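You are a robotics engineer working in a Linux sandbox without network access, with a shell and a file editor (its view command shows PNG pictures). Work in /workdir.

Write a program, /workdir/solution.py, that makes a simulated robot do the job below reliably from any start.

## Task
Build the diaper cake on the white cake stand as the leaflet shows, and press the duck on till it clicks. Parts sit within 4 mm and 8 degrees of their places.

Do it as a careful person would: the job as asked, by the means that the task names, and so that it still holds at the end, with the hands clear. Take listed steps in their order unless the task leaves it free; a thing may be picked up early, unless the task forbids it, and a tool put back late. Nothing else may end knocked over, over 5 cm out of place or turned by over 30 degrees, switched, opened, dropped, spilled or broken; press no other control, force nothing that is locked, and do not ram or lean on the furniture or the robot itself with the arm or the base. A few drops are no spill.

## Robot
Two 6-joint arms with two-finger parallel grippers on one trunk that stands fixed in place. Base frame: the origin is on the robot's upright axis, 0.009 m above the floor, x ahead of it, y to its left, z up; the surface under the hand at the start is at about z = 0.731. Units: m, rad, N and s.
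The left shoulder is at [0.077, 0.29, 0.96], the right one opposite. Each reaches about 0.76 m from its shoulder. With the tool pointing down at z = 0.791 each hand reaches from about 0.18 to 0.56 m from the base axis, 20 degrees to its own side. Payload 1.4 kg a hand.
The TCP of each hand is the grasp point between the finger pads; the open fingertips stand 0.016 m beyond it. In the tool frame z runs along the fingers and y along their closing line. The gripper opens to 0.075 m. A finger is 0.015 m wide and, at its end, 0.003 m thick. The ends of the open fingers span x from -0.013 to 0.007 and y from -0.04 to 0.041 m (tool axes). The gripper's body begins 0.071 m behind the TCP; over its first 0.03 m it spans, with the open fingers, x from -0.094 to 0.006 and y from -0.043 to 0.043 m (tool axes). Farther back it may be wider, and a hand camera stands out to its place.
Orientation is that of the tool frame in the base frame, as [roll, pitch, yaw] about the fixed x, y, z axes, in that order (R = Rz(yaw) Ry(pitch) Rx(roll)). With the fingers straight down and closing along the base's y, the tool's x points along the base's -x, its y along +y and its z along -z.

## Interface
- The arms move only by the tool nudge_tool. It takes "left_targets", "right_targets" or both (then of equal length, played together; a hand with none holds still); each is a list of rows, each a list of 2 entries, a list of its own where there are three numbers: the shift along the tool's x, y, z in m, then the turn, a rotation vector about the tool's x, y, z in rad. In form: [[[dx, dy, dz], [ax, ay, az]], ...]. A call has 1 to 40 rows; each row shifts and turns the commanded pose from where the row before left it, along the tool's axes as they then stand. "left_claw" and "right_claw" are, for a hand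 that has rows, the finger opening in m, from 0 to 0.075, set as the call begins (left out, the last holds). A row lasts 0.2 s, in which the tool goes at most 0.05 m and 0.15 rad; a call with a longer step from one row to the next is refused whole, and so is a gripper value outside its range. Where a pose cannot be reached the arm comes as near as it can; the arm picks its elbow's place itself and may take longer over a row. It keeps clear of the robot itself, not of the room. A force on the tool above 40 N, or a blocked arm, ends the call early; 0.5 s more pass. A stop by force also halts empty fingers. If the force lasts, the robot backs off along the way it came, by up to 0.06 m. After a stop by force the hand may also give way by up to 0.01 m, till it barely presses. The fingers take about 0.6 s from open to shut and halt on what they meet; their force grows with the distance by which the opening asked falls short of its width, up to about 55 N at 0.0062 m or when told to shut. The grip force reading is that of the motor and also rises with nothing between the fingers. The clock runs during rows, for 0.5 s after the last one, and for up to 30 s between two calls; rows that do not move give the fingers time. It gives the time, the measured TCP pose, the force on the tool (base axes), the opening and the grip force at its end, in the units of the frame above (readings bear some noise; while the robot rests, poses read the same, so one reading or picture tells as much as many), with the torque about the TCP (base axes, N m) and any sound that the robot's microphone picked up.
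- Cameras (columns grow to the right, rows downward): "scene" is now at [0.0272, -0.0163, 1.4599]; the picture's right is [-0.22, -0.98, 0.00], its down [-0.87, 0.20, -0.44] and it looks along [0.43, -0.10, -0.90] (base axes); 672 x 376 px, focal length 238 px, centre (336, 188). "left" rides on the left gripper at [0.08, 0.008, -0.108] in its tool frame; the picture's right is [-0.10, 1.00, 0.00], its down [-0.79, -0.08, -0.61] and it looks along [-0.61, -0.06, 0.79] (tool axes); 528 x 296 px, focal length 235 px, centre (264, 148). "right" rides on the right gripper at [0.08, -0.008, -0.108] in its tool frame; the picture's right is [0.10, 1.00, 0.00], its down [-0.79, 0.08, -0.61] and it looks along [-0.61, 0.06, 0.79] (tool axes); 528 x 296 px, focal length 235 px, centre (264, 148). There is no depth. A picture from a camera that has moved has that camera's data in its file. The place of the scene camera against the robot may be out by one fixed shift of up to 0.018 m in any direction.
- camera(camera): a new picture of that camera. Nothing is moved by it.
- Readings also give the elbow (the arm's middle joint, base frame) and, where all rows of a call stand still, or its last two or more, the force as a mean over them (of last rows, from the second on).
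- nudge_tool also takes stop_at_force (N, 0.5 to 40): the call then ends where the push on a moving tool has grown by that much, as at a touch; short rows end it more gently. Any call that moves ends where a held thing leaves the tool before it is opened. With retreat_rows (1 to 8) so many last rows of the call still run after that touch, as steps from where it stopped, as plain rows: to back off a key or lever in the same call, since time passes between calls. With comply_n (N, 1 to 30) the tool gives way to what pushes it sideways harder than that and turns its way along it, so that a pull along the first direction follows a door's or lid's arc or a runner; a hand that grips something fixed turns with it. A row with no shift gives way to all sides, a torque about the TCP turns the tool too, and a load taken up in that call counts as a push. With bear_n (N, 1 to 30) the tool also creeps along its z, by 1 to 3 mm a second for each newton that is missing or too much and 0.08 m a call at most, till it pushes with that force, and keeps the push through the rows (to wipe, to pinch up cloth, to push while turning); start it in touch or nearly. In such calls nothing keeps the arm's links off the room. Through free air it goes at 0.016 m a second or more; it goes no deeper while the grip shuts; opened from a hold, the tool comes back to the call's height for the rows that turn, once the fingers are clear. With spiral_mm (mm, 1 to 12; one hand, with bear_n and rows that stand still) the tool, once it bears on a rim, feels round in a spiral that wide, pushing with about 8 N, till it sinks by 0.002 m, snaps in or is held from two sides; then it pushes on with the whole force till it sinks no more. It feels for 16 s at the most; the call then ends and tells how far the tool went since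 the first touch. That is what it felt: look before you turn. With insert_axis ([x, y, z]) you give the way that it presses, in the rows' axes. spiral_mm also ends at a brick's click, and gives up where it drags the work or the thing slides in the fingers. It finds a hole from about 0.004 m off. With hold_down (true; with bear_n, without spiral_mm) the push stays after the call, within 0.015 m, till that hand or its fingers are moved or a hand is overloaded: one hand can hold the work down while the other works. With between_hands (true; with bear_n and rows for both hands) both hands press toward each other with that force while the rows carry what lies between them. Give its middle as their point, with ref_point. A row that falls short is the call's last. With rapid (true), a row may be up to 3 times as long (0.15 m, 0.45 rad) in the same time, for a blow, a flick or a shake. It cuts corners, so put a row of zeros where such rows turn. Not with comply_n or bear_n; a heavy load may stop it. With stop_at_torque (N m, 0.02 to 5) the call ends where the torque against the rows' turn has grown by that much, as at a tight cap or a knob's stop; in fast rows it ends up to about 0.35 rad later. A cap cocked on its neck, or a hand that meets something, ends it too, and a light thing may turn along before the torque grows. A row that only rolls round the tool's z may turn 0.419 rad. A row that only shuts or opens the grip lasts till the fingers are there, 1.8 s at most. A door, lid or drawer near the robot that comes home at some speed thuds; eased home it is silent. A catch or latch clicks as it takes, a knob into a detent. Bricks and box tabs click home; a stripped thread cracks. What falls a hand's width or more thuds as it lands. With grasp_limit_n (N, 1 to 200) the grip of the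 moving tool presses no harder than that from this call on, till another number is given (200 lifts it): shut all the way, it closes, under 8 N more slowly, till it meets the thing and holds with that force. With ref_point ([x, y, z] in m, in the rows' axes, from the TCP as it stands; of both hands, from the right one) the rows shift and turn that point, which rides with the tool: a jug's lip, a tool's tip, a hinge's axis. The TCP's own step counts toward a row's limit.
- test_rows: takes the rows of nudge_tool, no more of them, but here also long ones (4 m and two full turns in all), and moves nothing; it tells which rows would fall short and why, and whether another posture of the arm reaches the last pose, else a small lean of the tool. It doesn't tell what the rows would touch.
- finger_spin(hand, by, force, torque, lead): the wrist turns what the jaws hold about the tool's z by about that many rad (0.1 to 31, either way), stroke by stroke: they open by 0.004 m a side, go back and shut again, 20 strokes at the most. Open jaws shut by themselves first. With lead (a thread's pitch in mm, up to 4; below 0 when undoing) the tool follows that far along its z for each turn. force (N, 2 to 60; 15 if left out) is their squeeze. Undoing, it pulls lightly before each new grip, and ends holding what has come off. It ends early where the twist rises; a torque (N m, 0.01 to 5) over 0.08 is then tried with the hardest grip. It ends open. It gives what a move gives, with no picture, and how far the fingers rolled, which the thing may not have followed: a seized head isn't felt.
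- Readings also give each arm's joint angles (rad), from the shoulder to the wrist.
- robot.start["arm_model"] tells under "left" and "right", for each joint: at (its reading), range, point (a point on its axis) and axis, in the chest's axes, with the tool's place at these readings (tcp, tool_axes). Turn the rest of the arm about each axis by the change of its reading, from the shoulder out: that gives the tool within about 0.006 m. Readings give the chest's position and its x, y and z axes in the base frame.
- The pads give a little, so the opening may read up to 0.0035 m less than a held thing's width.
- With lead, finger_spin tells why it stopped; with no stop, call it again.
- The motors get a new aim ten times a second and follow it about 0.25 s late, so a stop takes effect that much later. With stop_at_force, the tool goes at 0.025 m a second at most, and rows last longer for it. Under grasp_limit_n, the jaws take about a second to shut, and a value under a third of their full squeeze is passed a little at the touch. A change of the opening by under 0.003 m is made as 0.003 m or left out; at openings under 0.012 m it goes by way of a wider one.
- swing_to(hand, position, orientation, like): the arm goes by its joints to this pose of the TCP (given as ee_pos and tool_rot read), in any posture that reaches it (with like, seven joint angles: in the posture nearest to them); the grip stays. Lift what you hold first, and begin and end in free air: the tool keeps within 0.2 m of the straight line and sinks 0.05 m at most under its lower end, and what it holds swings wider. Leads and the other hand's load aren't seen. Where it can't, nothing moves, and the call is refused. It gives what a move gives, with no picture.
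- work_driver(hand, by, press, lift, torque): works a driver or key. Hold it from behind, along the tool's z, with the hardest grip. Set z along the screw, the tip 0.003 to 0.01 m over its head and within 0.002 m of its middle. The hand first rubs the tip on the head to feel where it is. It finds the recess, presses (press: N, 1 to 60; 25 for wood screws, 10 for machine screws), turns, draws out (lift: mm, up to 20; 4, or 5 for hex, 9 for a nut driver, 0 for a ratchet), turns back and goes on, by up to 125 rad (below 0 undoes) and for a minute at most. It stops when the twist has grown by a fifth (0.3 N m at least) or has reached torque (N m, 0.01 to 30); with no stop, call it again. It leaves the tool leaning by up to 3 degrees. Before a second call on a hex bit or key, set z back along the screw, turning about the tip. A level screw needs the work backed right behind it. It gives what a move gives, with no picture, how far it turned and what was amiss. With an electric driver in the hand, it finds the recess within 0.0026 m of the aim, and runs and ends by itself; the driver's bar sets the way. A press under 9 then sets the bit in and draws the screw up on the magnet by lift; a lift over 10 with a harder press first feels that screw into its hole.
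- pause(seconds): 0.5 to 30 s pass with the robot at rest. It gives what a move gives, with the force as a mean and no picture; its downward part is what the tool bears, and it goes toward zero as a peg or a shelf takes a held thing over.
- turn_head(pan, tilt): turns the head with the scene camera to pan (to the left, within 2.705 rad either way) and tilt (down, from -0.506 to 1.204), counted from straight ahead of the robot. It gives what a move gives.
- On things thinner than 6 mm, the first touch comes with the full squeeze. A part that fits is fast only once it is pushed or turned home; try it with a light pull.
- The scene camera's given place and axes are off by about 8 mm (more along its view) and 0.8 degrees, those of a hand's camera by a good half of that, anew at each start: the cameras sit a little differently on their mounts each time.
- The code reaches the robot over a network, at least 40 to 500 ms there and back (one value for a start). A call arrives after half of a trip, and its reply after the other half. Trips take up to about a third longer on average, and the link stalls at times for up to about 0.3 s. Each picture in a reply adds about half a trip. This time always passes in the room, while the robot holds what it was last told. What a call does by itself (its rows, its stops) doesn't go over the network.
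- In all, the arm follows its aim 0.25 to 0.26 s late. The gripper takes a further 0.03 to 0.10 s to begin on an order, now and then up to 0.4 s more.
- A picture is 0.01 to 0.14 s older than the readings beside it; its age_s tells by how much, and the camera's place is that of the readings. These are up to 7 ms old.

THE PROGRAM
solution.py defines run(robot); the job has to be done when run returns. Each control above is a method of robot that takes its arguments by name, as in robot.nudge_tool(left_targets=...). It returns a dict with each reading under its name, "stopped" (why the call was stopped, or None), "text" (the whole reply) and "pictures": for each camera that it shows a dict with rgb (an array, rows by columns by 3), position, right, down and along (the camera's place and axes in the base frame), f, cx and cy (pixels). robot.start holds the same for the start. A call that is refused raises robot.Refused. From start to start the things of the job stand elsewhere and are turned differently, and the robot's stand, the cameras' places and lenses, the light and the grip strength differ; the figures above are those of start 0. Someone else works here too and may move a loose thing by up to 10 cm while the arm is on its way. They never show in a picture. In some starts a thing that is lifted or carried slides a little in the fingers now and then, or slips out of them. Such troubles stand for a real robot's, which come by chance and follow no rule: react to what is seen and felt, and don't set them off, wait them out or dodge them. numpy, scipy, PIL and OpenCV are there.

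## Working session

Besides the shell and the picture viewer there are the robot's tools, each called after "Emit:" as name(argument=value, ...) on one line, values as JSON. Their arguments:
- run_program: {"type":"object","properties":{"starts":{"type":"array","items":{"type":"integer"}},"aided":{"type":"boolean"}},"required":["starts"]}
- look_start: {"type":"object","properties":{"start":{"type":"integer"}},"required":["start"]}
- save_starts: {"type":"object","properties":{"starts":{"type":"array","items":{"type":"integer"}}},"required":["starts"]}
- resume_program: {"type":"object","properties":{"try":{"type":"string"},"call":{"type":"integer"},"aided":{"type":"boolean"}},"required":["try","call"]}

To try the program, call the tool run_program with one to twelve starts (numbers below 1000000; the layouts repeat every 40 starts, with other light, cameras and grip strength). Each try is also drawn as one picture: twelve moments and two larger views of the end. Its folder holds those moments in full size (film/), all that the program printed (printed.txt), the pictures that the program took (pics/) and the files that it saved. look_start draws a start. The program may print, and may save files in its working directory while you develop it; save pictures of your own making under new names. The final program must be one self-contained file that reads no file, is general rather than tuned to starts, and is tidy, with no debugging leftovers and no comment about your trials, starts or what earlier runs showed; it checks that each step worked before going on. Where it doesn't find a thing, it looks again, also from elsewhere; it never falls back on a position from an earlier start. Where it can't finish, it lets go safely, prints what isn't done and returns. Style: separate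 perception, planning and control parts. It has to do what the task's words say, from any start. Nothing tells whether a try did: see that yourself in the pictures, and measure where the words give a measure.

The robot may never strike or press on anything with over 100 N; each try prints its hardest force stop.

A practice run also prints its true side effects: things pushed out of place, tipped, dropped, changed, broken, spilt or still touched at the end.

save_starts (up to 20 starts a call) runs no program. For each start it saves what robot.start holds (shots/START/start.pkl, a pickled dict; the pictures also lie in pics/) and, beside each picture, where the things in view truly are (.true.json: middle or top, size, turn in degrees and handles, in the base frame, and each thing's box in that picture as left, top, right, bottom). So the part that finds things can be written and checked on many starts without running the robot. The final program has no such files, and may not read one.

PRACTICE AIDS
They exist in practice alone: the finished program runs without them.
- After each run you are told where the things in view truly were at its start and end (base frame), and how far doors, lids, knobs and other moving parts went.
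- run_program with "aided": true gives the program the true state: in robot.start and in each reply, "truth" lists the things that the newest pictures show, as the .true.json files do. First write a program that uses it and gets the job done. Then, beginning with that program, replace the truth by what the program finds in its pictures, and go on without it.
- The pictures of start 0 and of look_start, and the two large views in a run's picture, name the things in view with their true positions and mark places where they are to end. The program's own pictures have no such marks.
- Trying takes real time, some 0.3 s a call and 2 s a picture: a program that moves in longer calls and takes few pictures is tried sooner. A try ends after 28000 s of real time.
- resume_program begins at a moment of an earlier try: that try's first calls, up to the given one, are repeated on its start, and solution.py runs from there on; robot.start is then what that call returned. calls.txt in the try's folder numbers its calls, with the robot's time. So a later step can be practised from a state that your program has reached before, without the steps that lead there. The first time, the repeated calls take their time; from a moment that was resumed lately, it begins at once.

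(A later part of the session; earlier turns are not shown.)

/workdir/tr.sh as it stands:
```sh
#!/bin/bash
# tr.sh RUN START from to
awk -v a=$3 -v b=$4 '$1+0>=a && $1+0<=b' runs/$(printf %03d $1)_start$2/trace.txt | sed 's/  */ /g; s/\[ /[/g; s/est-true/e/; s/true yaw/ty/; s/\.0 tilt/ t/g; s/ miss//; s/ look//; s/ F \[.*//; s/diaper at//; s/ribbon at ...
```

Emit:
run_program(starts=[17,18,19,20,23,26,29,31,32,33,35,30], aided=true)

```text
start 17: the program ran to its end; ended at 1422 s after 697 calls; force stops 0; side effects: none; picture: runs/022_start17/film.png
truly, at the start (base frame, m): cake stand middle [0.411, 0.115, 0.848], turned -78.0 degrees; ribbon band middle [0.43, 0.363, 0.766], turned -72.0 degrees; cake tier middle [0.53, -0.093, 0.765], turned 39.0 degrees; diaper roll middle [0.535, 0.243, 0.786], turned -124.0 degrees; diaper roll middle [0.234, 0.358, 0.786], turned 110.0 degrees; diaper roll middle [0.271, 0.273, 0.786], turned -1.0 degrees; diaper roll middle [0.459, 0.506, 0.786], turned 13.0 degrees; diaper roll middle [0.202, 0.533, 0.786], turned 170.0 degrees; diaper roll middle [0.247, 0.466, 0.786], turned 167.0 degrees; diaper roll middle [0.332, 0.517, 0.786], turned -157.0 degrees; terry roll middle [0.338, -0.25, 0.786], turned -178.0 degrees; terry roll middle [0.385, -0.133, 0.786], turned -134.0 degrees; terry roll middle [0.269, 0.014, 0.786], turned -48.0 degrees; terry roll middle [0.227, 0.123, 0.786], turned 74.0 degrees; duck topper middle [0.533, -0.291, 0.76], turned -90.0 degrees; diaper cake leaflet middle [0.659, 0.463, 0.876], turned -70.0 degrees
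truly, at the end (base frame, m): cake stand middle [0.41, 0.115, 0.848], turned -78.0 degrees; ribbon band middle [0.409, 0.118, 0.782], turned -157.0 degrees; cake tier middle [0.411, 0.116, 0.871], turned -158.0 degrees; diaper roll middle [0.373, 0.149, 0.807], turned -166.0 degrees; diaper roll middle [0.429, 0.07, 0.807], turned -24.0 degrees; diaper roll middle [0.362, 0.108, 0.807], turned -10.0 degrees; diaper roll middle [0.386, 0.073, 0.807], turned 96.0 degrees; terry roll middle [0.384, 0.128, 0.896], turned -118.0 degrees; terry roll middle [0.441, 0.103, 0.896], turned -111.0 degrees; terry roll middle [0.425, 0.144, 0.896], turned -57.0 degrees; terry roll middle [0.4, 0.087, 0.896], turned 12.0 degrees; duck topper middle [0.41, 0.115, 0.976], turned -157.0 degrees; wide purple spool middle [0.16, 0.738, 0.778], turned 13.0 degrees; narrow yellow spool middle [0.284, 0.759, 0.778], turned 13.0 degrees; wide pink spool middle [0.146, 0.804, 0.778], turned 13.0 degrees; narrow red spool middle [0.272, 0.812, 0.778], turned 13.0 degrees
Setback: the fingers did not get round the terry roll
The cake is built and the duck has clicked.

start 18: the program ran to its end; ended at 1149 s after 692 calls; force stops 0; side effects: none; picture: runs/022_start18/film.png
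truly, at the start (base frame, m): cake stand middle [0.478, -0.08, 0.85], turned -88.0 degrees; ribbon band middle [0.54, 0.151, 0.767], turned -110.0 degrees; cake tier middle [0.743, -0.285, 0.766], turned 105.0 degrees; diaper roll middle [0.339, 0.068, 0.787], turned 112.0 degrees; diaper roll middle [0.276, -0.115, 0.787], turned 37.0 degrees; diaper roll middle [0.337, 0.0, 0.787], turned 103.0 degrees; diaper roll middle [0.365, 0.362, 0.787], turned 2.0 degrees; diaper roll middle [0.271, -0.006, 0.787], turned -106.0 degrees; diaper roll middle [0.573, 0.338, 0.787], turned -107.0 degrees; diaper roll middle [0.293, 0.182, 0.787], turned 2.0 degrees; terry roll middle [0.508, -0.459, 0.787], turned 109.0 degrees; terry roll middle [0.508, -0.24, 0.787], turned -47.0 degrees; terry roll middle [0.549, -0.377, 0.787], turned 156.0 degrees; terry roll middle [0.373, -0.364, 0.787], turned 134.0 degrees; duck topper middle [0.533, -0.533, 0.761], turned 170.0 degrees
truly, at the end (base frame, m): cake stand middle [0.478, -0.08, 0.85], turned -88.0 degrees; ribbon band middle [0.479, -0.08, 0.783], turned 125.0 degrees; cake tier middle [0.478, -0.081, 0.872], turned 125.0 degrees; diaper roll middle [0.46, -0.033, 0.808], turned 130.0 degrees; diaper roll middle [0.436, -0.11, 0.808], turned 47.0 degrees; diaper roll middle [0.43, -0.066, 0.808], turned -62.0 degrees; diaper roll middle [0.474, -0.129, 0.808], turned -131.0 degrees; terry roll middle [0.474, -0.111, 0.897], turned -177.0 degrees; terry roll middle [0.51, -0.087, 0.897], turned -53.0 degrees; terry roll middle [0.448, -0.076, 0.897], turned 132.0 degrees; terry roll middle [0.484, -0.051, 0.897], turned -110.0 degrees; duck topper middle [0.477, -0.08, 0.977], turned 125.0 degrees; wide purple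 spool middle [0.35, 0.579, 0.779], turned 2.0 degrees; wide pink spool middle [0.347, 0.646, 0.779], turned 2.0 degrees; wide teal spool middle [0.345, 0.713, 0.779], turned 2.0 degrees; spool rest middle [0.346, 0.68, 0.751], turned -88.0 degrees
Setback: the cake tier is no longer where it was
The cake is built and the duck has clicked.

start 19: the program ran to its end; ended at 1680 s after 814 calls; force stops 0; side effects: none; picture: runs/022_start19/film.png
truly, at the start (base frame, m): cake stand middle [0.517, -0.23, 0.844], turned -84.0 degrees; ribbon band middle [0.638, -0.008, 0.762], turned -96.0 degrees; cake tier middle [0.726, -0.399, 0.761], turned -179.0 degrees; diaper roll middle [0.507, 0.083, 0.782], turned 152.0 degrees; diaper roll middle [0.503, 0.01, 0.782], turned -12.0 degrees; diaper roll middle [0.449, 0.193, 0.782], turned 123.0 degrees; diaper roll middle [0.434, 0.068, 0.782], turned -40.0 degrees; diaper roll middle [0.525, 0.27, 0.782], turned -17.0 degrees; diaper roll middle [0.552, 0.194, 0.782], turned 157.0 degrees; diaper roll middle [0.639, 0.167, 0.782], turned -7.0 degrees; terry roll middle [0.295, -0.556, 0.782], turned 77.0 degrees; terry roll middle [0.464, -0.485, 0.782], turned 71.0 degrees; terry roll middle [0.319, -0.287, 0.782], turned -160.0 degrees; terry roll middle [0.335, -0.127, 0.782], turned 16.0 degrees; duck topper middle [0.461, -0.598, 0.756], turned 124.0 degrees; wide purple spool middle [0.532, 0.469, 0.774], turned -9.0 degrees
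truly, at the end (base frame, m): cake stand middle [0.517, -0.23, 0.844], turned -84.0 degrees; ribbon band middle [0.518, -0.231, 0.778], turned 50.0 degrees; cake tier middle [0.518, -0.23, 0.867], turned 52.0 degrees; diaper roll middle [0.495, -0.276, 0.803], turned -153.0 degrees; diaper roll middle [0.478, -0.2, 0.803], turned -48.0 degrees; diaper roll middle [0.468, -0.241, 0.803], turned -41.0 degrees; diaper roll middle [0.516, -0.18, 0.803], turned -43.0 degrees; terry roll middle [0.514, -0.199, 0.892], turned 78.0 degrees; terry roll middle [0.548, -0.227, 0.892], turned 115.0 degrees; terry roll middle [0.486, -0.234, 0.892], turned 151.0 degrees; terry roll middle [0.521, -0.261, 0.892], turned 43.0 degrees; duck topper middle [0.517, -0.229, 0.972], turned 58.0 degrees; wide purple spool middle [0.532, 0.469, 0.774], turned -9.0 degrees
Setback: the duck has not clicked
The cake is built and the duck has clicked.

start 20: the program ran to its end; ended at 1473 s after 763 calls; force stops 0; side effects: none; picture: runs/022_start20/film.png
truly, at the start (base frame, m): cake stand middle [0.512, -0.056, 0.848], turned -102.0 degrees; ribbon band middle [0.596, 0.145, 0.766], turned -103.0 degrees; cake tier middle [0.634, -0.304, 0.765], turned 180.0 degrees; diaper roll middle [0.417, 0.147, 0.786], turned 64.0 degrees; diaper roll middle [0.341, 0.039, 0.786], turned -122.0 degrees; diaper roll middle [0.362, 0.194, 0.786], turned -109.0 degrees; diaper roll middle [0.465, 0.279, 0.786], turned 151.0 degrees; diaper roll middle [0.653, 0.257, 0.786], turned -144.0 degrees; diaper roll middle [0.44, 0.377, 0.786], turned 5.0 degrees; terry roll middle [0.3, -0.329, 0.786], turned -157.0 degrees; terry roll middle [0.351, -0.195, 0.786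], turned -4.0 degrees; terry roll middle [0.297, -0.133, 0.786], turned 89.0 degrees; terry roll middle [0.348, -0.489, 0.786], turned -48.0 degrees; duck topper middle [0.472, -0.364, 0.76], turned 91.0 degrees
truly, at the end (base frame, m): cake stand middle [0.512, -0.056, 0.848], turned -102.0 degrees; ribbon band middle [0.514, -0.055, 0.782], turned 138.0 degrees; cake tier middle [0.513, -0.056, 0.871], turned 137.0 degrees; diaper roll middle [0.479, -0.094, 0.807], turned 19.0 degrees; diaper roll middle [0.52, -0.105, 0.807], turned -114.0 degrees; diaper roll middle [0.527, -0.008, 0.807], turned 81.0 degrees; diaper roll middle [0.486, -0.014, 0.807], turned 145.0 degrees; diaper roll middle [0.463, -0.054, 0.807], turned -82.0 degrees; terry roll middle [0.481, -0.056, 0.896], turned -87.0 degrees; terry roll middle [0.514, -0.086, 0.896], turned 76.0 degrees; terry roll middle [0.511, -0.026, 0.896], turned 90.0 degrees; terry roll middle [0.544, -0.054, 0.896], turned 10.0 degrees; duck topper middle [0.511, -0.056, 0.975], turned 139.0 degrees
Setback: the duck topper did not lie well in the hand
Setback: the duck topper did not lie well in the hand
Setback: the duck topper did not lie well in the hand
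Setback: the duck topper did not lie well in the hand
Setback: the duck topper did not lie well in the hand
The cake is built and the duck has clicked.

start 23: the program ran to its end; ended at 1248 s after 691 calls; force stops 0; side effects: none; picture: runs/022_start23/film.png
truly, at the start (base frame, m): cake stand middle [0.513, -0.048, 0.838], turned 174.0 degrees; ribbon band middle [0.532, 0.163, 0.756], turned -91.0 degrees; cake tier middle [0.507, -0.253, 0.755], turned -88.0 degrees; diaper roll middle [0.324, 0.334, 0.776], turned 177.0 degrees; diaper roll middle [0.35, 0.084, 0.776], turned 125.0 degrees; diaper roll middle [0.42, 0.363, 0.776], turned -13.0 degrees; diaper roll middle [0.352, 0.187, 0.776], turned -72.0 degrees; diaper roll middle [0.451, 0.289, 0.776], turned 145.0 degrees; diaper roll middle [0.572, 0.288, 0.776], turned 84.0 degrees; diaper roll middle [0.334, 0.015, 0.776], turned -4.0 degrees; terry roll middle [0.303, -0.044, 0.776], turned -2.0 degrees; terry roll middle [0.301, -0.195, 0.776], turned -7.0 degrees; terry roll middle [0.356, -0.114, 0.776], turned 22.0 degrees; terry roll middle [0.275, -0.322, 0.776], turned 14.0 degrees; duck topper middle [0.441, -0.403, 0.75], turned 15.0 degrees
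truly, at the end (base frame, m): cake stand middle [0.513, -0.048, 0.838], turned 174.0 degrees; ribbon band middle [0.514, -0.046, 0.772], turned 134.0 degrees; cake tier middle [0.514, -0.048, 0.861], turned 131.0 degrees; diaper roll middle [0.464, -0.04, 0.797], turned 19.0 degrees; diaper roll middle [0.478, -0.082, 0.797], turned 82.0 degrees; diaper roll middle [0.489, -0.004, 0.797], turned -44.0 degrees; diaper roll middle [0.53, -0.003, 0.797], turned 60.0 degrees; diaper roll middle [0.517, -0.098, 0.797], turned -2.0 degrees; terry roll middle [0.544, -0.049, 0.886], turned -54.0 degrees; terry roll middle [0.514, -0.018, 0.886], turned -6.0 degrees; terry roll middle [0.513, -0.079, 0.886], turned 36.0 degrees; terry roll middle [0.482, -0.048, 0.886], turned 84.0 degrees; duck topper middle [0.512, -0.048, 0.965], turned 135.0 degrees; wide purple spool middle [0.376, 0.62, 0.768], turned -1.0 degrees; wide pink spool middle [0.378, 0.688, 0.768], turned -1.0 degrees; wide teal spool middle [0.379, 0.755, 0.768], turned -1.0 degrees
Setback: the duck topper has slipped out of the fingers
The cake is built and the duck has clicked.

start 26: the program ran to its end; ended at 1595 s after 1026 calls; force stops 0; side effects: none; picture: runs/022_start26/film.png
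truly, at the start (base frame, m): cake stand middle [0.509, 0.011, 0.839], turned -171.0 degrees; ribbon band middle [0.518, 0.239, 0.757], turned -79.0 degrees; cake tier middle [0.636, -0.214, 0.756], turned 4.0 degrees; diaper roll middle [0.437, 0.386, 0.776], turned 39.0 degrees; diaper roll middle [0.268, 0.071, 0.776], turned 56.0 degrees; diaper roll middle [0.299, 0.226, 0.776], turned -139.0 degrees; diaper roll middle [0.367, 0.381, 0.776], turned -63.0 degrees; diaper roll middle [0.284, 0.438, 0.776], turned 133.0 degrees; diaper roll middle [0.488, 0.482, 0.776], turned -163.0 degrees; diaper roll middle [0.267, 0.354, 0.776], turned -96.0 degrees; terry roll middle [0.351, 0.057, 0.776], turned -144.0 degrees; terry roll middle [0.351, -0.207, 0.776], turned 151.0 degrees; terry roll middle [0.537, -0.361, 0.776], turned -129.0 degrees; terry roll middle [0.374, -0.358, 0.776], turned -142.0 degrees; duck topper middle [0.446, -0.18, 0.75], turned 93.0 degrees; narrow yellow spool middle [0.428, 0.648, 0.768], turned 8.0 degrees
truly, at the end (base frame, m): cake stand middle [0.508, 0.012, 0.839], turned -171.0 degrees; ribbon band middle [0.51, 0.013, 0.773], turned 133.0 degrees; cake tier middle [0.509, 0.012, 0.862], turned 132.0 degrees; diaper roll middle [0.524, 0.059, 0.797], turned -43.0 degrees; diaper roll middle [0.512, -0.037, 0.797], turned 45.0 degrees; diaper roll middle [0.473, -0.023, 0.797], turned 145.0 degrees; diaper roll middle [0.481, 0.054, 0.797], turned 63.0 degrees; diaper roll middle [0.458, 0.019, 0.797], turned -126.0 degrees; terry roll middle [0.508, -0.019, 0.886], turned -135.0 degrees; terry roll middle [0.539, 0.01, 0.886], turned -166.0 degrees; terry roll middle [0.477, 0.012, 0.886], turned -125.0 degrees; terry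 roll middle [0.51, 0.041, 0.886], turned -166.0 degrees; duck topper middle [0.507, 0.013, 0.966], turned 135.0 degrees; wide purple spool middle [0.303, 0.637, 0.768], turned 8.0 degrees; wide pink spool middle [0.294, 0.704, 0.768], turned 8.0 degrees; narrow yellow spool middle [0.428, 0.648, 0.768], turned 8.0 degrees
The cake is built and the duck has clicked.

start 29: the program ran to its end; ended at 1286 s after 765 calls; force stops 0; side effects: none; picture: runs/022_start29/film.png
truly, at the start (base frame, m): cake stand middle [0.388, -0.167, 0.852], turned -105.0 degrees; ribbon band middle [0.483, 0.054, 0.77], turned -99.0 degrees; cake tier middle [0.539, -0.419, 0.769], turned -135.0 degrees; diaper roll middle [0.245, -0.092, 0.789], turned 65.0 degrees; diaper roll middle [0.304, 0.213, 0.789], turned 95.0 degrees; diaper roll middle [0.53, 0.221, 0.789], turned -81.0 degrees; diaper roll middle [0.245, 0.071, 0.789], turned -143.0 degrees; diaper roll middle [0.4, 0.226, 0.789], turned -96.0 degrees; diaper roll middle [0.318, 0.019, 0.789], turned 27.0 degrees; diaper roll middle [0.379, 0.298, 0.789], turned -22.0 degrees; terry roll middle [0.208, -0.304, 0.789], turned 20.0 degrees; terry roll middle [0.217, -0.22, 0.789], turned -134.0 degrees; terry roll middle [0.194, -0.425, 0.789], turned 54.0 degrees; terry roll middle [0.38, -0.353, 0.789], turned 90.0 degrees; duck topper middle [0.368, -0.491, 0.764], turned 100.0 degrees
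truly, at the end (base frame, m): cake stand middle [0.388, -0.167, 0.852], turned -105.0 degrees; ribbon band middle [0.388, -0.164, 0.786], turned 150.0 degrees; cake tier middle [0.387, -0.166, 0.875], turned 152.0 degrees; diaper roll middle [0.364, -0.209, 0.81], turned -63.0 degrees; diaper roll middle [0.391, -0.118, 0.81], turned 21.0 degrees; diaper roll middle [0.429, -0.139, 0.81], turned 171.0 degrees; diaper roll middle [0.34, -0.175, 0.81], turned -129.0 degrees; diaper roll middle [0.349, -0.132, 0.81], turned -66.0 degrees; terry roll middle [0.208, -0.304, 0.789], turned 20.0 degrees; terry roll middle [0.416, -0.158, 0.899], turned -133.0 degrees; terry roll middle [0.187, -0.417, 0.79], turned 55.0 degrees; terry roll middle [0.378, -0.138, 0.899], turned 173.0 degrees; duck topper middle [0.368, -0.491, 0.764], turned 100.0 degrees; wide purple spool middle [0.386, 0.485, 0.781], turned -9.0 degrees; wide pink spool middle [0.397, 0.552, 0.781], turned -9.0 degrees; wide teal spool middle [0.407, 0.619, 0.781], turned -9.0 degrees
Setback: the terry roll did not lie well in the hand
Setback: the terry roll did not lie well in the hand
Setback: the terry roll is no longer where it was
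Setback: the terry roll did not lie well in the hand
Setback: the terry roll has not stayed as it was let go
Setback: the terry roll is no longer where it was
Setback: the terry roll is no longer where it was
Not done: terry roll: 2 of 4 not in place; duck topper: 1 of 1 not in place; the duck has not clicked

start 31: the program ran to its end; ended at 1241 s after 756 calls; force stops 0; side effects: none; picture: runs/022_start31/film.png
truly, at the start (base frame, m): cake stand middle [0.533, -0.028, 0.838], turned 95.0 degrees; ribbon band middle [0.542, 0.179, 0.756], turned -90.0 degrees; cake tier middle [0.611, -0.256, 0.755], turned -78.0 degrees; diaper roll middle [0.379, 0.229, 0.775], turned 168.0 degrees; diaper roll middle [0.381, 0.118, 0.775], turned 60.0 degrees; diaper roll middle [0.353, -0.069, 0.775], turned -58.0 degrees; diaper roll middle [0.387, 0.322, 0.775], turned 7.0 degrees; diaper roll middle [0.318, 0.37, 0.775], turned -30.0 degrees; diaper roll middle [0.513, 0.382, 0.775], turned -9.0 degrees; diaper roll middle [0.375, 0.45, 0.775], turned -17.0 degrees; terry roll middle [0.553, -0.39, 0.775], turned -93.0 degrees; terry roll middle [0.453, -0.198, 0.775], turned -41.0 degrees; terry roll middle [0.384, -0.309, 0.775], turned -18.0 degrees; terry roll middle [0.369, 0.026, 0.775], turned 116.0 degrees; duck topper middle [0.448, -0.406, 0.75], turned 0.0 degrees; wide purple spool middle [0.374, 0.629, 0.767], turned 2.0 degrees
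truly, at the end (base frame, m): cake stand middle [0.533, -0.028, 0.838], turned 95.0 degrees; ribbon band middle [0.535, -0.025, 0.772], turned 139.0 degrees; cake tier middle [0.533, -0.027, 0.861], turned 140.0 degrees; diaper roll middle [0.542, -0.076, 0.796], turned 66.0 degrees; diaper roll middle [0.502, 0.011, 0.796], turned -45.0 degrees; diaper roll middle [0.484, -0.027, 0.796], turned 177.0 degrees; diaper roll middle [0.5, -0.067, 0.796], turned -77.0 degrees; diaper roll middle [0.546, 0.02, 0.796], turned -122.0 degrees; terry roll middle [0.565, -0.025, 0.885], turned -68.0 degrees; terry roll middle [0.53, 0.002, 0.885], turned -49.0 degrees; terry roll middle [0.503, -0.03, 0.885], turned -40.0 degrees; terry roll middle [0.537, -0.059, 0.885], turned 119.0 degrees; duck topper middle [0.532, -0.027, 0.965], turned 143.0 degrees; wide purple spool middle [0.374, 0.629, 0.767], turned 2.0 degrees; wide pink spool middle [0.372, 0.697, 0.767], turned 2.0 degrees; wide teal spool middle [0.37, 0.764, 0.767], turned 2.0 degrees
The cake is built and the duck has clicked.

start 32: the program ran to its end; ended at 987 s after 591 calls; force stops 0; side effects: none; picture: runs/022_start32/film.png
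truly, at the start (base frame, m): cake stand middle [0.434, -0.011, 0.841], turned -96.0 degrees; ribbon band middle [0.516, 0.244, 0.759], turned -98.0 degrees; cake tier middle [0.611, -0.184, 0.758], turned 5.0 degrees; diaper roll middle [0.283, -0.051, 0.778], turned -95.0 degrees; diaper roll middle [0.327, 0.17, 0.778], turned 27.0 degrees; diaper roll middle [0.278, 0.413, 0.778], turned -80.0 degrees; diaper roll middle [0.351, 0.359, 0.778], turned -75.0 degrees; diaper roll middle [0.339, 0.527, 0.778], turned -99.0 degrees; diaper roll middle [0.461, 0.397, 0.778], turned -124.0 degrees; terry roll middle [0.404, -0.187, 0.778], turned -144.0 degrees; terry roll middle [0.618, -0.032, 0.778], turned -39.0 degrees; terry roll middle [0.257, -0.16, 0.778], turned -120.0 degrees; terry roll middle [0.341, -0.305, 0.778], turned 71.0 degrees; duck topper middle [0.426, -0.368, 0.752], turned 150.0 degrees
truly, at the end (base frame, m): cake stand middle [0.434, -0.011, 0.841], turned -96.0 degrees; ribbon band middle [0.436, -0.009, 0.775], turned 153.0 degrees; cake tier middle [0.435, -0.01, 0.864], turned 153.0 degrees; diaper roll middle [0.386, -0.018, 0.799], turned 132.0 degrees; diaper roll middle [0.412, -0.055, 0.799], turned -49.0 degrees; diaper roll middle [0.397, 0.022, 0.799], turned -128.0 degrees; diaper roll middle [0.436, 0.039, 0.799], turned 145.0 degrees; terry roll middle [0.464, 0.0, 0.888], turned -149.0 degrees; terry roll middle [0.406, -0.02, 0.888], turned -57.0 degrees; terry roll middle [0.426, 0.019, 0.888], turned -96.0 degrees; terry roll middle [0.444, -0.04, 0.888], turned 155.0 degrees; duck topper middle [0.433, -0.011, 0.968], turned 156.0 degrees; wide purple spool middle [0.377, 0.676, 0.77], turned -4.0 degrees; wide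 pink spool middle [0.382, 0.743, 0.77], turned -4.0 degrees
The cake is built and the duck has clicked.

start 33: the program ran to its end; ended at 1444 s after 741 calls; force stops 0; side effects: none; picture: runs/022_start33/film.png
truly, at the start (base frame, m): cake stand middle [0.434, -0.039, 0.837], turned -94.0 degrees; ribbon band middle [0.513, 0.178, 0.755], turned -73.0 degrees; cake tier middle [0.614, -0.202, 0.754], turned 0.0 degrees; diaper roll middle [0.337, 0.405, 0.775], turned -146.0 degrees; diaper roll middle [0.367, 0.114, 0.775], turned -160.0 degrees; diaper roll middle [0.273, -0.175, 0.775], turned -24.0 degrees; diaper roll middle [0.268, -0.007, 0.775], turned -114.0 degrees; diaper roll middle [0.3, 0.208, 0.775], turned -179.0 degrees; diaper roll middle [0.334, 0.302, 0.775], turned 12.0 degrees; diaper roll middle [0.428, 0.344, 0.775], turned 5.0 degrees; terry roll middle [0.249, -0.344, 0.775], turned 172.0 degrees; terry roll middle [0.292, -0.27, 0.775], turned 180.0 degrees; terry roll middle [0.577, -0.379, 0.775], turned 171.0 degrees; terry roll middle [0.447, -0.225, 0.775], turned 37.0 degrees; duck topper middle [0.372, -0.478, 0.749], turned 62.0 degrees
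truly, at the end (base frame, m): cake stand middle [0.434, -0.039, 0.837], turned -94.0 degrees; ribbon band middle [0.436, -0.037, 0.771], turned 133.0 degrees; cake tier middle [0.435, -0.038, 0.86], turned 134.0 degrees; diaper roll middle [0.398, -0.073, 0.796], turned 104.0 degrees; diaper roll middle [0.438, -0.088, 0.796], turned -162.0 degrees; diaper roll middle [0.455, 0.008, 0.796], turned -7.0 degrees; diaper roll middle [0.387, -0.029, 0.796], turned -132.0 degrees; diaper roll middle [0.412, 0.006, 0.796], turned -27.0 degrees; terry roll middle [0.406, -0.035, 0.885], turned -113.0 degrees; terry roll middle [0.438, -0.008, 0.885], turned 180.0 degrees; terry roll middle [0.433, -0.068, 0.885], turned -131.0 degrees; terry roll middle [0.466, -0.041, 0.885], turned 43.0 degrees; duck topper middle [0.434, -0.038, 0.964], turned 134.0 degrees; wide purple spool middle [0.349, 0.588, 0.767], turned -1.0 degrees; wide pink spool middle [0.35, 0.656, 0.767], turned -1.0 degrees; wide teal spool middle [0.35, 0.723, 0.767], turned -1.0 degrees
Setback: the ribbon band is not between the fingers
Setback: the fingers did not get round the terry roll
Setback: the duck has not clicked
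The cake is built and the duck has clicked.

start 35: the program ran to its end; ended at 1150 s after 718 calls; force stops 0; side effects: none; picture: runs/022_start35/film.png
truly, at the start (base frame, m): cake stand middle [0.488, -0.065, 0.845], turned -93.0 degrees; ribbon band middle [0.525, 0.175, 0.763], turned -93.0 degrees; cake tier middle [0.425, -0.284, 0.762], turned -176.0 degrees; diaper roll middle [0.378, 0.169, 0.782], turned -72.0 degrees; diaper roll middle [0.374, 0.255, 0.782], turned -135.0 degrees; diaper roll middle [0.599, 0.385, 0.782], turned 122.0 degrees; diaper roll middle [0.282, 0.121, 0.782], turned -104.0 degrees; diaper roll middle [0.375, 0.329, 0.782], turned -17.0 degrees; diaper roll middle [0.513, 0.398, 0.782], turned -113.0 degrees; diaper roll middle [0.484, 0.326, 0.782], turned -175.0 degrees; terry roll middle [0.311, 0.034, 0.782], turned 171.0 degrees; terry roll middle [0.303, -0.046, 0.782], turned 55.0 degrees; terry roll middle [0.453, -0.472, 0.782], turned -157.0 degrees; terry roll middle [0.378, -0.392, 0.782], turned 74.0 degrees; duck topper middle [0.667, -0.257, 0.756], turned -149.0 degrees; wide purple spool middle [0.389, 0.627, 0.774], turned -2.0 degrees
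truly, at the end (base frame, m): cake stand middle [0.489, -0.066, 0.845], turned -93.0 degrees; ribbon band middle [0.492, -0.064, 0.779], turned 129.0 degrees; cake tier middle [0.489, -0.066, 0.868], turned 132.0 degrees; diaper roll middle [0.451, -0.097, 0.803], turned -112.0 degrees; diaper roll middle [0.509, -0.02, 0.803], turned 48.0 degrees; diaper roll middle [0.491, -0.115, 0.803], turned -116.0 degrees; diaper roll middle [0.441, -0.055, 0.803], turned -158.0 degrees; diaper roll middle [0.467, -0.022, 0.803], turned 144.0 degrees; terry roll middle [0.486, -0.098, 0.892], turned 170.0 degrees; terry roll middle [0.493, -0.035, 0.892], turned 53.0 degrees; terry roll middle [0.52, -0.069, 0.892], turned -125.0 degrees; terry roll middle [0.459, -0.062, 0.892], turned 56.0 degrees; duck topper middle [0.488, -0.065, 0.972], turned 131.0 degrees; wide purple spool middle [0.389, 0.627, 0.774], turned -2.0 degrees; wide pink spool middle [0.391, 0.695, 0.774], turned -2.0 degrees; wide teal spool middle [0.394, 0.762, 0.774], turned -2.0 degrees
The cake is built and the duck has clicked.

start 30: the program ran to its end; ended at 1418 s after 885 calls; force stops 0; side effects: none; picture: runs/022_start30/film.png
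truly, at the start (base frame, m): cake stand middle [0.564, -0.139, 0.841], turned -87.0 degrees; ribbon band middle [0.576, 0.109, 0.759], turned -97.0 degrees; cake tier middle [0.336, -0.461, 0.758], turned -17.0 degrees; diaper roll middle [0.369, -0.078, 0.778], turned 122.0 degrees; diaper roll middle [0.412, 0.014, 0.778], turned 58.0 degrees; diaper roll middle [0.467, 0.339, 0.778], turned 140.0 degrees; diaper roll middle [0.446, 0.112, 0.778], turned -5.0 degrees; diaper roll middle [0.593, 0.257, 0.778], turned 92.0 degrees; diaper roll middle [0.402, 0.209, 0.778], turned 134.0 degrees; diaper roll middle [0.475, 0.24, 0.778], turned 158.0 degrees; terry roll middle [0.596, -0.442, 0.778], turned -84.0 degrees; terry roll middle [0.468, -0.322, 0.778], turned -43.0 degrees; terry roll middle [0.382, -0.283, 0.778], turned 142.0 degrees; terry roll middle [0.34, -0.186, 0.778], turned 97.0 degrees; duck topper middle [0.671, -0.344, 0.753], turned -130.0 degrees; wide purple spool middle [0.477, 0.513, 0.77], turned -3.0 degrees
truly, at the end (base frame, m): cake stand middle [0.565, -0.139, 0.841], turned -87.0 degrees; ribbon band middle [0.564, -0.136, 0.775], turned 172.0 degrees; cake tier middle [0.565, -0.138, 0.864], turned 171.0 degrees; diaper roll middle [0.558, -0.188, 0.799], turned 66.0 degrees; diaper roll middle [0.517, -0.123, 0.799], turned 46.0 degrees; diaper roll middle [0.522, -0.167, 0.799], turned 72.0 degrees; diaper roll middle [0.548, -0.093, 0.799], turned 109.0 degrees; terry roll middle [0.589, -0.121, 0.888], turned -40.0 degrees; terry roll middle [0.583, -0.165, 0.888], turned -12.0 degrees; terry roll middle [0.546, -0.116, 0.888], turned 156.0 degrees; terry roll middle [0.541, -0.158, 0.888], turned 72.0 degrees; duck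 topper middle [0.564, -0.139, 0.968], turned 174.0 degrees; wide purple spool middle [0.477, 0.513, 0.77], turned -3.0 degrees; wide pink spool middle [0.481, 0.581, 0.77], turned -3.0 degrees; wide teal spool middle [0.485, 0.648, 0.77], turned -3.0 degrees; spool rest middle [0.483, 0.615, 0.743], turned -93.0 degrees
The cake is built and the duck has clicked.
```

```bash
cd /workdir && python score.py 22 | sed 's/by band.s turn max/B/' ; for s in 17 18 19 20 23 26 29 30 31 32 33 35; do echo -n "$s:$(grep -c 'PICK.*diaper' runs/022_start$s/trace.txt)/$(grep -c 'PICK.*terry' runs/022_start$s/trace.txt) "; done; echo; grep -E "BOW|FAILED|RELEASED|PICK|!!" runs/022_start29/trace.txt | cut -c1-200 | tail -22
```

```text
17 diapers [0.5 1.8 0.9 2.4 0.9 1.7 1.5] terry [2.9 2.4 3.2 2. ] (B 3.4) tilt 0 band 0.3/0/0° tier 1.4/0/-0° duck 0.7/1/0° snap
18 diapers [0.6 0.2 1.6 1.4 1.9 0.3 1.3] terry [1.3 2.3 1.4 1.7] (B 2.2) tilt 0 band 2.3/-1/-0° tier 1.8/-1/-0° duck 0.8/0/-0° snap
19 diapers [0.9 1.7 0.4 1.3 0.8 0.7 0.8] terry [0.7 0.7 0.4 0.4] (B 2.5) tilt 0 band 1.6/0/-2° tier 0.7/0/0° duck 0.6/1/6° snap
20 diapers [2.2 1.2 1.1 0.1 1.1 2.9 1.1] terry [1.6 1.  1.1 1.1] (B 2.9) tilt 0 band 1.2/0/0° tier 0.8/0/-1° duck 0.7/0/1° snap
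23 diapers [1.  1.1 0.9 1.2 1.6 1.6 0.5] terry [0.1 1.  0.9 0.9] (B 2.2) tilt 0 band 1.2/0/1° tier 0.7/0/-2° duck 0.7/0/2° snap
26 diapers [2.9 0.9 1.3 0.8 0.9 1.4 0.9] terry [0.5 1.5 0.5 2.5] (B 2.3) tilt 0 band 1.1/0/-1° tier 0.7/0/-2° duck 0.7/0/1° snap
29 diapers [0.7 0.8 1.4 0.6 0.6 1.  2.7] terry [1.9 1.8] (B 2.8) tilt 0 band 1.6/0/-1° tier 1.5/0/1° duck 325.3/-215/-51° NO SNAP
30 diapers [2.1 1.2 0.5 1.  1.5 2.1 1.5] terry [1.2 1.9 1.4 0.4] (B 2.7) tilt 0 band 1.4/0/-1° tier 0.2/0/-2° duck 0.3/0/1° snap
31 diapers [0.8 1.  1.1 1.2 0.7 1.4 0.8] terry [1.2 0.9 1.1 1.3] (B 2.0) tilt 0 band 0.7/0/-1° tier 0.7/0/0° duck 0.7/0/3° snap
32 diapers [0.8 0.9 1.6 2.7 1.  1.2 0.6] terry [1.7 1.6 1.4 0.9] (B 3.0) tilt 0 band 0.9/0/0° tier 0.6/0/0° duck 0.5/0/4° snap
33 diapers [1.7 1.4 1.8 1.8 2.  2.3 2.1] terry [3.5 2.  2.2 1.1] (B 4.2) tilt 0 band 0.2/0/2° tier 0.4/0/3° duck 0.7/0/3° snap
35 diapers [2.2 1.8 0.8 1.  1.2 1.2 0.6] terry [1.1 1.2 0.2 1.5] (B 2.8) tilt 0 band 0.7/0/-1° tier 1.0/0/2° duck 0.7/0/1° snap
17:8/5 18:8/4 19:9/4 20:7/4 23:8/4 26:17/4 29:12/9 30:12/4 31:8/4 32:7/4 33:7/5 35:7/5 
576 BOW True cake t at [ -0.5   0.1 127.6] yaw 152 tilt 0.0 est-true [ 0.9 -0.1 -0.4] true yaw 152.0 tilt 0
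576 PICK right terry roll [ 376. -352.   42.] pitch 15 q [-0.2  0.3  2.2  0.4 -0.1 -0.1] t=1266 cpu=117
623 RELEASED misfit 0.20 terry  at [ -9.5  29.3 152.1] yaw 37 tilt 0.0 est-true [-0.5  0.3  0.1] true yaw 173.0 tilt 0
623 PICK right terry roll [ 211. -221.   42.] pitch 15 q [ 0.5 -0.3  2.7  0.5  0.1  0.8] t=1329 cpu=119
657 RELEASED misfit 0.34 terry  at [ 28.4   8.7 152.1] yaw -43 tilt 0.0 est-true [ 0.4 -0.3  0.1] true yaw -133.0 tilt 0
657 PICK right terry roll [ 191. -427.   42.] pitch 0 q [-0.7 -0.   2.5  0.6 -0.  -0.5] t=1382 cpu=122
677 RELEASED misfit 1.39 terry  at [-194.8 -257.2   42.2] yaw -36 tilt 0.0 est-true [ 4.2 -4.2 -0.8] true yaw 55.0 tilt 0
677 FAILED the terry roll did not lie well in the hand
679 PICK right terry roll [ 186. -423.   42.] pitch 0 q [-0.7 -0.   2.5  0.6 -0.  -0.5] t=1410 cpu=125
700 RELEASED misfit 0.42 terry  at [-195.6 -255.4   42.2] yaw -36 tilt 0.0 est-true [ 4.4 -3.4 -0.8] true yaw 55.0 tilt 0
700 FAILED the terry roll did not lie well in the hand
702 PICK right terry roll [ 186. -421.   42.] pitch 15 q [-0.8 -0.3  2.7  0.5 -0.2 -0.6] t=1436 cpu=127
705 FAILED the terry roll is no longer where it was
709 PICK right terry roll [ 186. -421.   42.] pitch 0 q [-0.7 -0.   2.5  0.6 -0.  -0.4] t=1447 cpu=130
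728 RELEASED misfit 0.13 terry  at [-195.5 -255.9   42.2] yaw -60 tilt 0.0 est-true [ 4.5 -3.9 -0.8] true yaw 55.0 tilt 0
728 FAILED the terry roll did not lie well in the hand
730 PICK right terry roll [ 186. -421.   42.] pitch 15 q [-0.8 -0.3  2.7  0.5 -0.2 -0.5] t=1472 cpu=133
749 FAILED the terry roll has not stayed as it was let go
753 PICK right terry roll [ 185. -419.   42.] pitch 15 q [-0.8 -0.3  2.7  0.5 -0.2 -0.6] t=1500 cpu=137
756 FAILED the terry roll is no longer where it was
760 PICK right terry roll [ 185. -419.   42.] pitch 15 q [-0.8 -0.3  2.7  0.5 -0.2 -0.6] t=1511 cpu=140
763 FAILED the terry roll is no longer where it was
```

```bash
cd /workdir && ./tr.sh 22 29 657 680 | cut -c1-170; ./tr.sh 22 29 702 709 | cut -c1-170; python ov.py 22 29 2 1.4 660 671 705 756
```

```text
657 left all 283 0.91 part 29 0.97  [28.4 8.7 152.1] yaw -43 tilt 0.0 e [0.4 -0.3 0.1] ty -133 t 0
657 RELEASED misfit 0.34  [28.4 8.7 152.1] yaw -43 tilt 0.0 e [0.4 -0.3 0.1] ty -133 t 0
657 PICK right terry roll [191. -427. 42.] pitch 0 q [-0.7 -0. 2.5 0.6 -0. -0.5] t=1382 cpu=122
660 scene all 445 0.92 part 37 0.57  [-190.8 -261.1 42.2] yaw -36 tilt 0.0 e [3.2 -3.1 0.2] ty 54 t 0
661 right all 379 0.84 part 90 0.69  [-190.6 -261.2 42.2] yaw -36 tilt 0.0 e [3.4 -3.2 0.2] ty 54 t 0
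662 glide [-1.1 1. 2.1] z 106
662 settle [-1.1 1. 2.1]
663 glide [-1.2 0.5 -0.6] z 96
664 glide [-0. -0.3 0.7] z 86
665 glide [-0.4 0.1 -0.2] z 81
666 glide [-0.7 0.4 -0.5] z 78
666 settle [-0.7 0.4 -0.5]
667 grip (0, 15) 0.0412 13.3
668 glide [-6.1 3.9 -2.5] z 107
669 right all 359 0.65 part 116 0.33  [-195.4 -256.2 70.4] yaw -36 tilt 0.1 e [3.6 -3.2 0.4] ty 54 t 1
670 glide [0.4 0.4 0.1] z 96
671 glide [-0.5 0.3 -0.3] z 86
672 glide [0.1 -0.3 1.1] z 81
673 glide [-0.1 -0.4 0.6] z 78
674 grip (np.float64(0.066),) 0.0661 0.1
675 glide [-5. 3.7 -2.1] z 103
676 glide [-2.2 1.4 -2. ] z 134
677 right all 372 0.76 part 99 0.48  [-194.8 -257.2 42.2] yaw -36 tilt 0.0 e [4.2 -4.2 -0.8] ty 55 t 0
677 RELEASED misfit 1.39  [-194.8 -257.2 42.2] yaw -36 tilt 0.0 e [4.2 -4.2 -0.8] ty 55 t 0
677 FAILED the terry roll did not lie well in the hand
679 scene all 504 0.92 part 50 0.62  [-195.3 -257.2 42.2] yaw -36 tilt 0.0 e [3.7 -4.2 -0.8] ty 55 t 0
679 scene all 0 0.00 
679 PICK right terry roll [186. -423. 42.] pitch 0 q [-0.7 -0. 2.5 0.6 -0. -0.5] t=1410 cpu=125
702 scene all 503 0.91 part 50 0.58  [-195.9 -255.4 42.2] yaw -36 tilt 0.0 e [4.1 -3.4 -0.8] ty 55 t 0
702 scene all 0 0.00 
702 PICK right terry roll [186. -421. 42.] pitch 15 q [-0.8 -0.3 2.7 0.5 -0.2 -0.6] t=1436 cpu=127
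704 scene all 455 0.92 part 26 0.50  [-177.3 -278.3 42.2] yaw -36 tilt 0.0 e [22.7 -26.3 -0.8] ty 55 t 0
705 right all 493 0.66 part 99 0.00  [-177.2 -278.4 42.2] yaw -36 tilt 0.0 e [22.8 -26.4 -0.8] ty 55 t 0
705 GONE [('terry roll', [0.2, -0.44, 0.04], [1.0, 3993.01, 0.11, 0.56])]
705 FAILED the terry roll is no longer where it was
707 scene all 456 0.95 
707 scene all 0 0.00 
709 right all 97 0.99 
709 right all 0 0.00 
709 PICK right terry roll [186. -421. 42.] pitch 0 q [-0.7 -0. 2.5 0.6 -0. -0.4] t=1447 cpu=130Traceback (most recent call last):
  File "/workdir/ov.py", line 21, in <module>
    v,sh,T=get(i);im=draw(v,sh,float(sys.argv[4]));cv2.putText(im,str(i),(5,20),0,.6,(0,0,255),2);ims.append(im)
           ~~~^^^
  File "/workdir/ov.py", line 10, in get
    name,pose,hid,shapes,truth=L[i];f=files[i][:-4];j=json.load(open(f+'.json'))
                               ~^^^
KeyError: 671
```

```bash
cd /workdir && python ov.py 22 29 2 1.3 660 661 669 704
```

```text
(no output)
```

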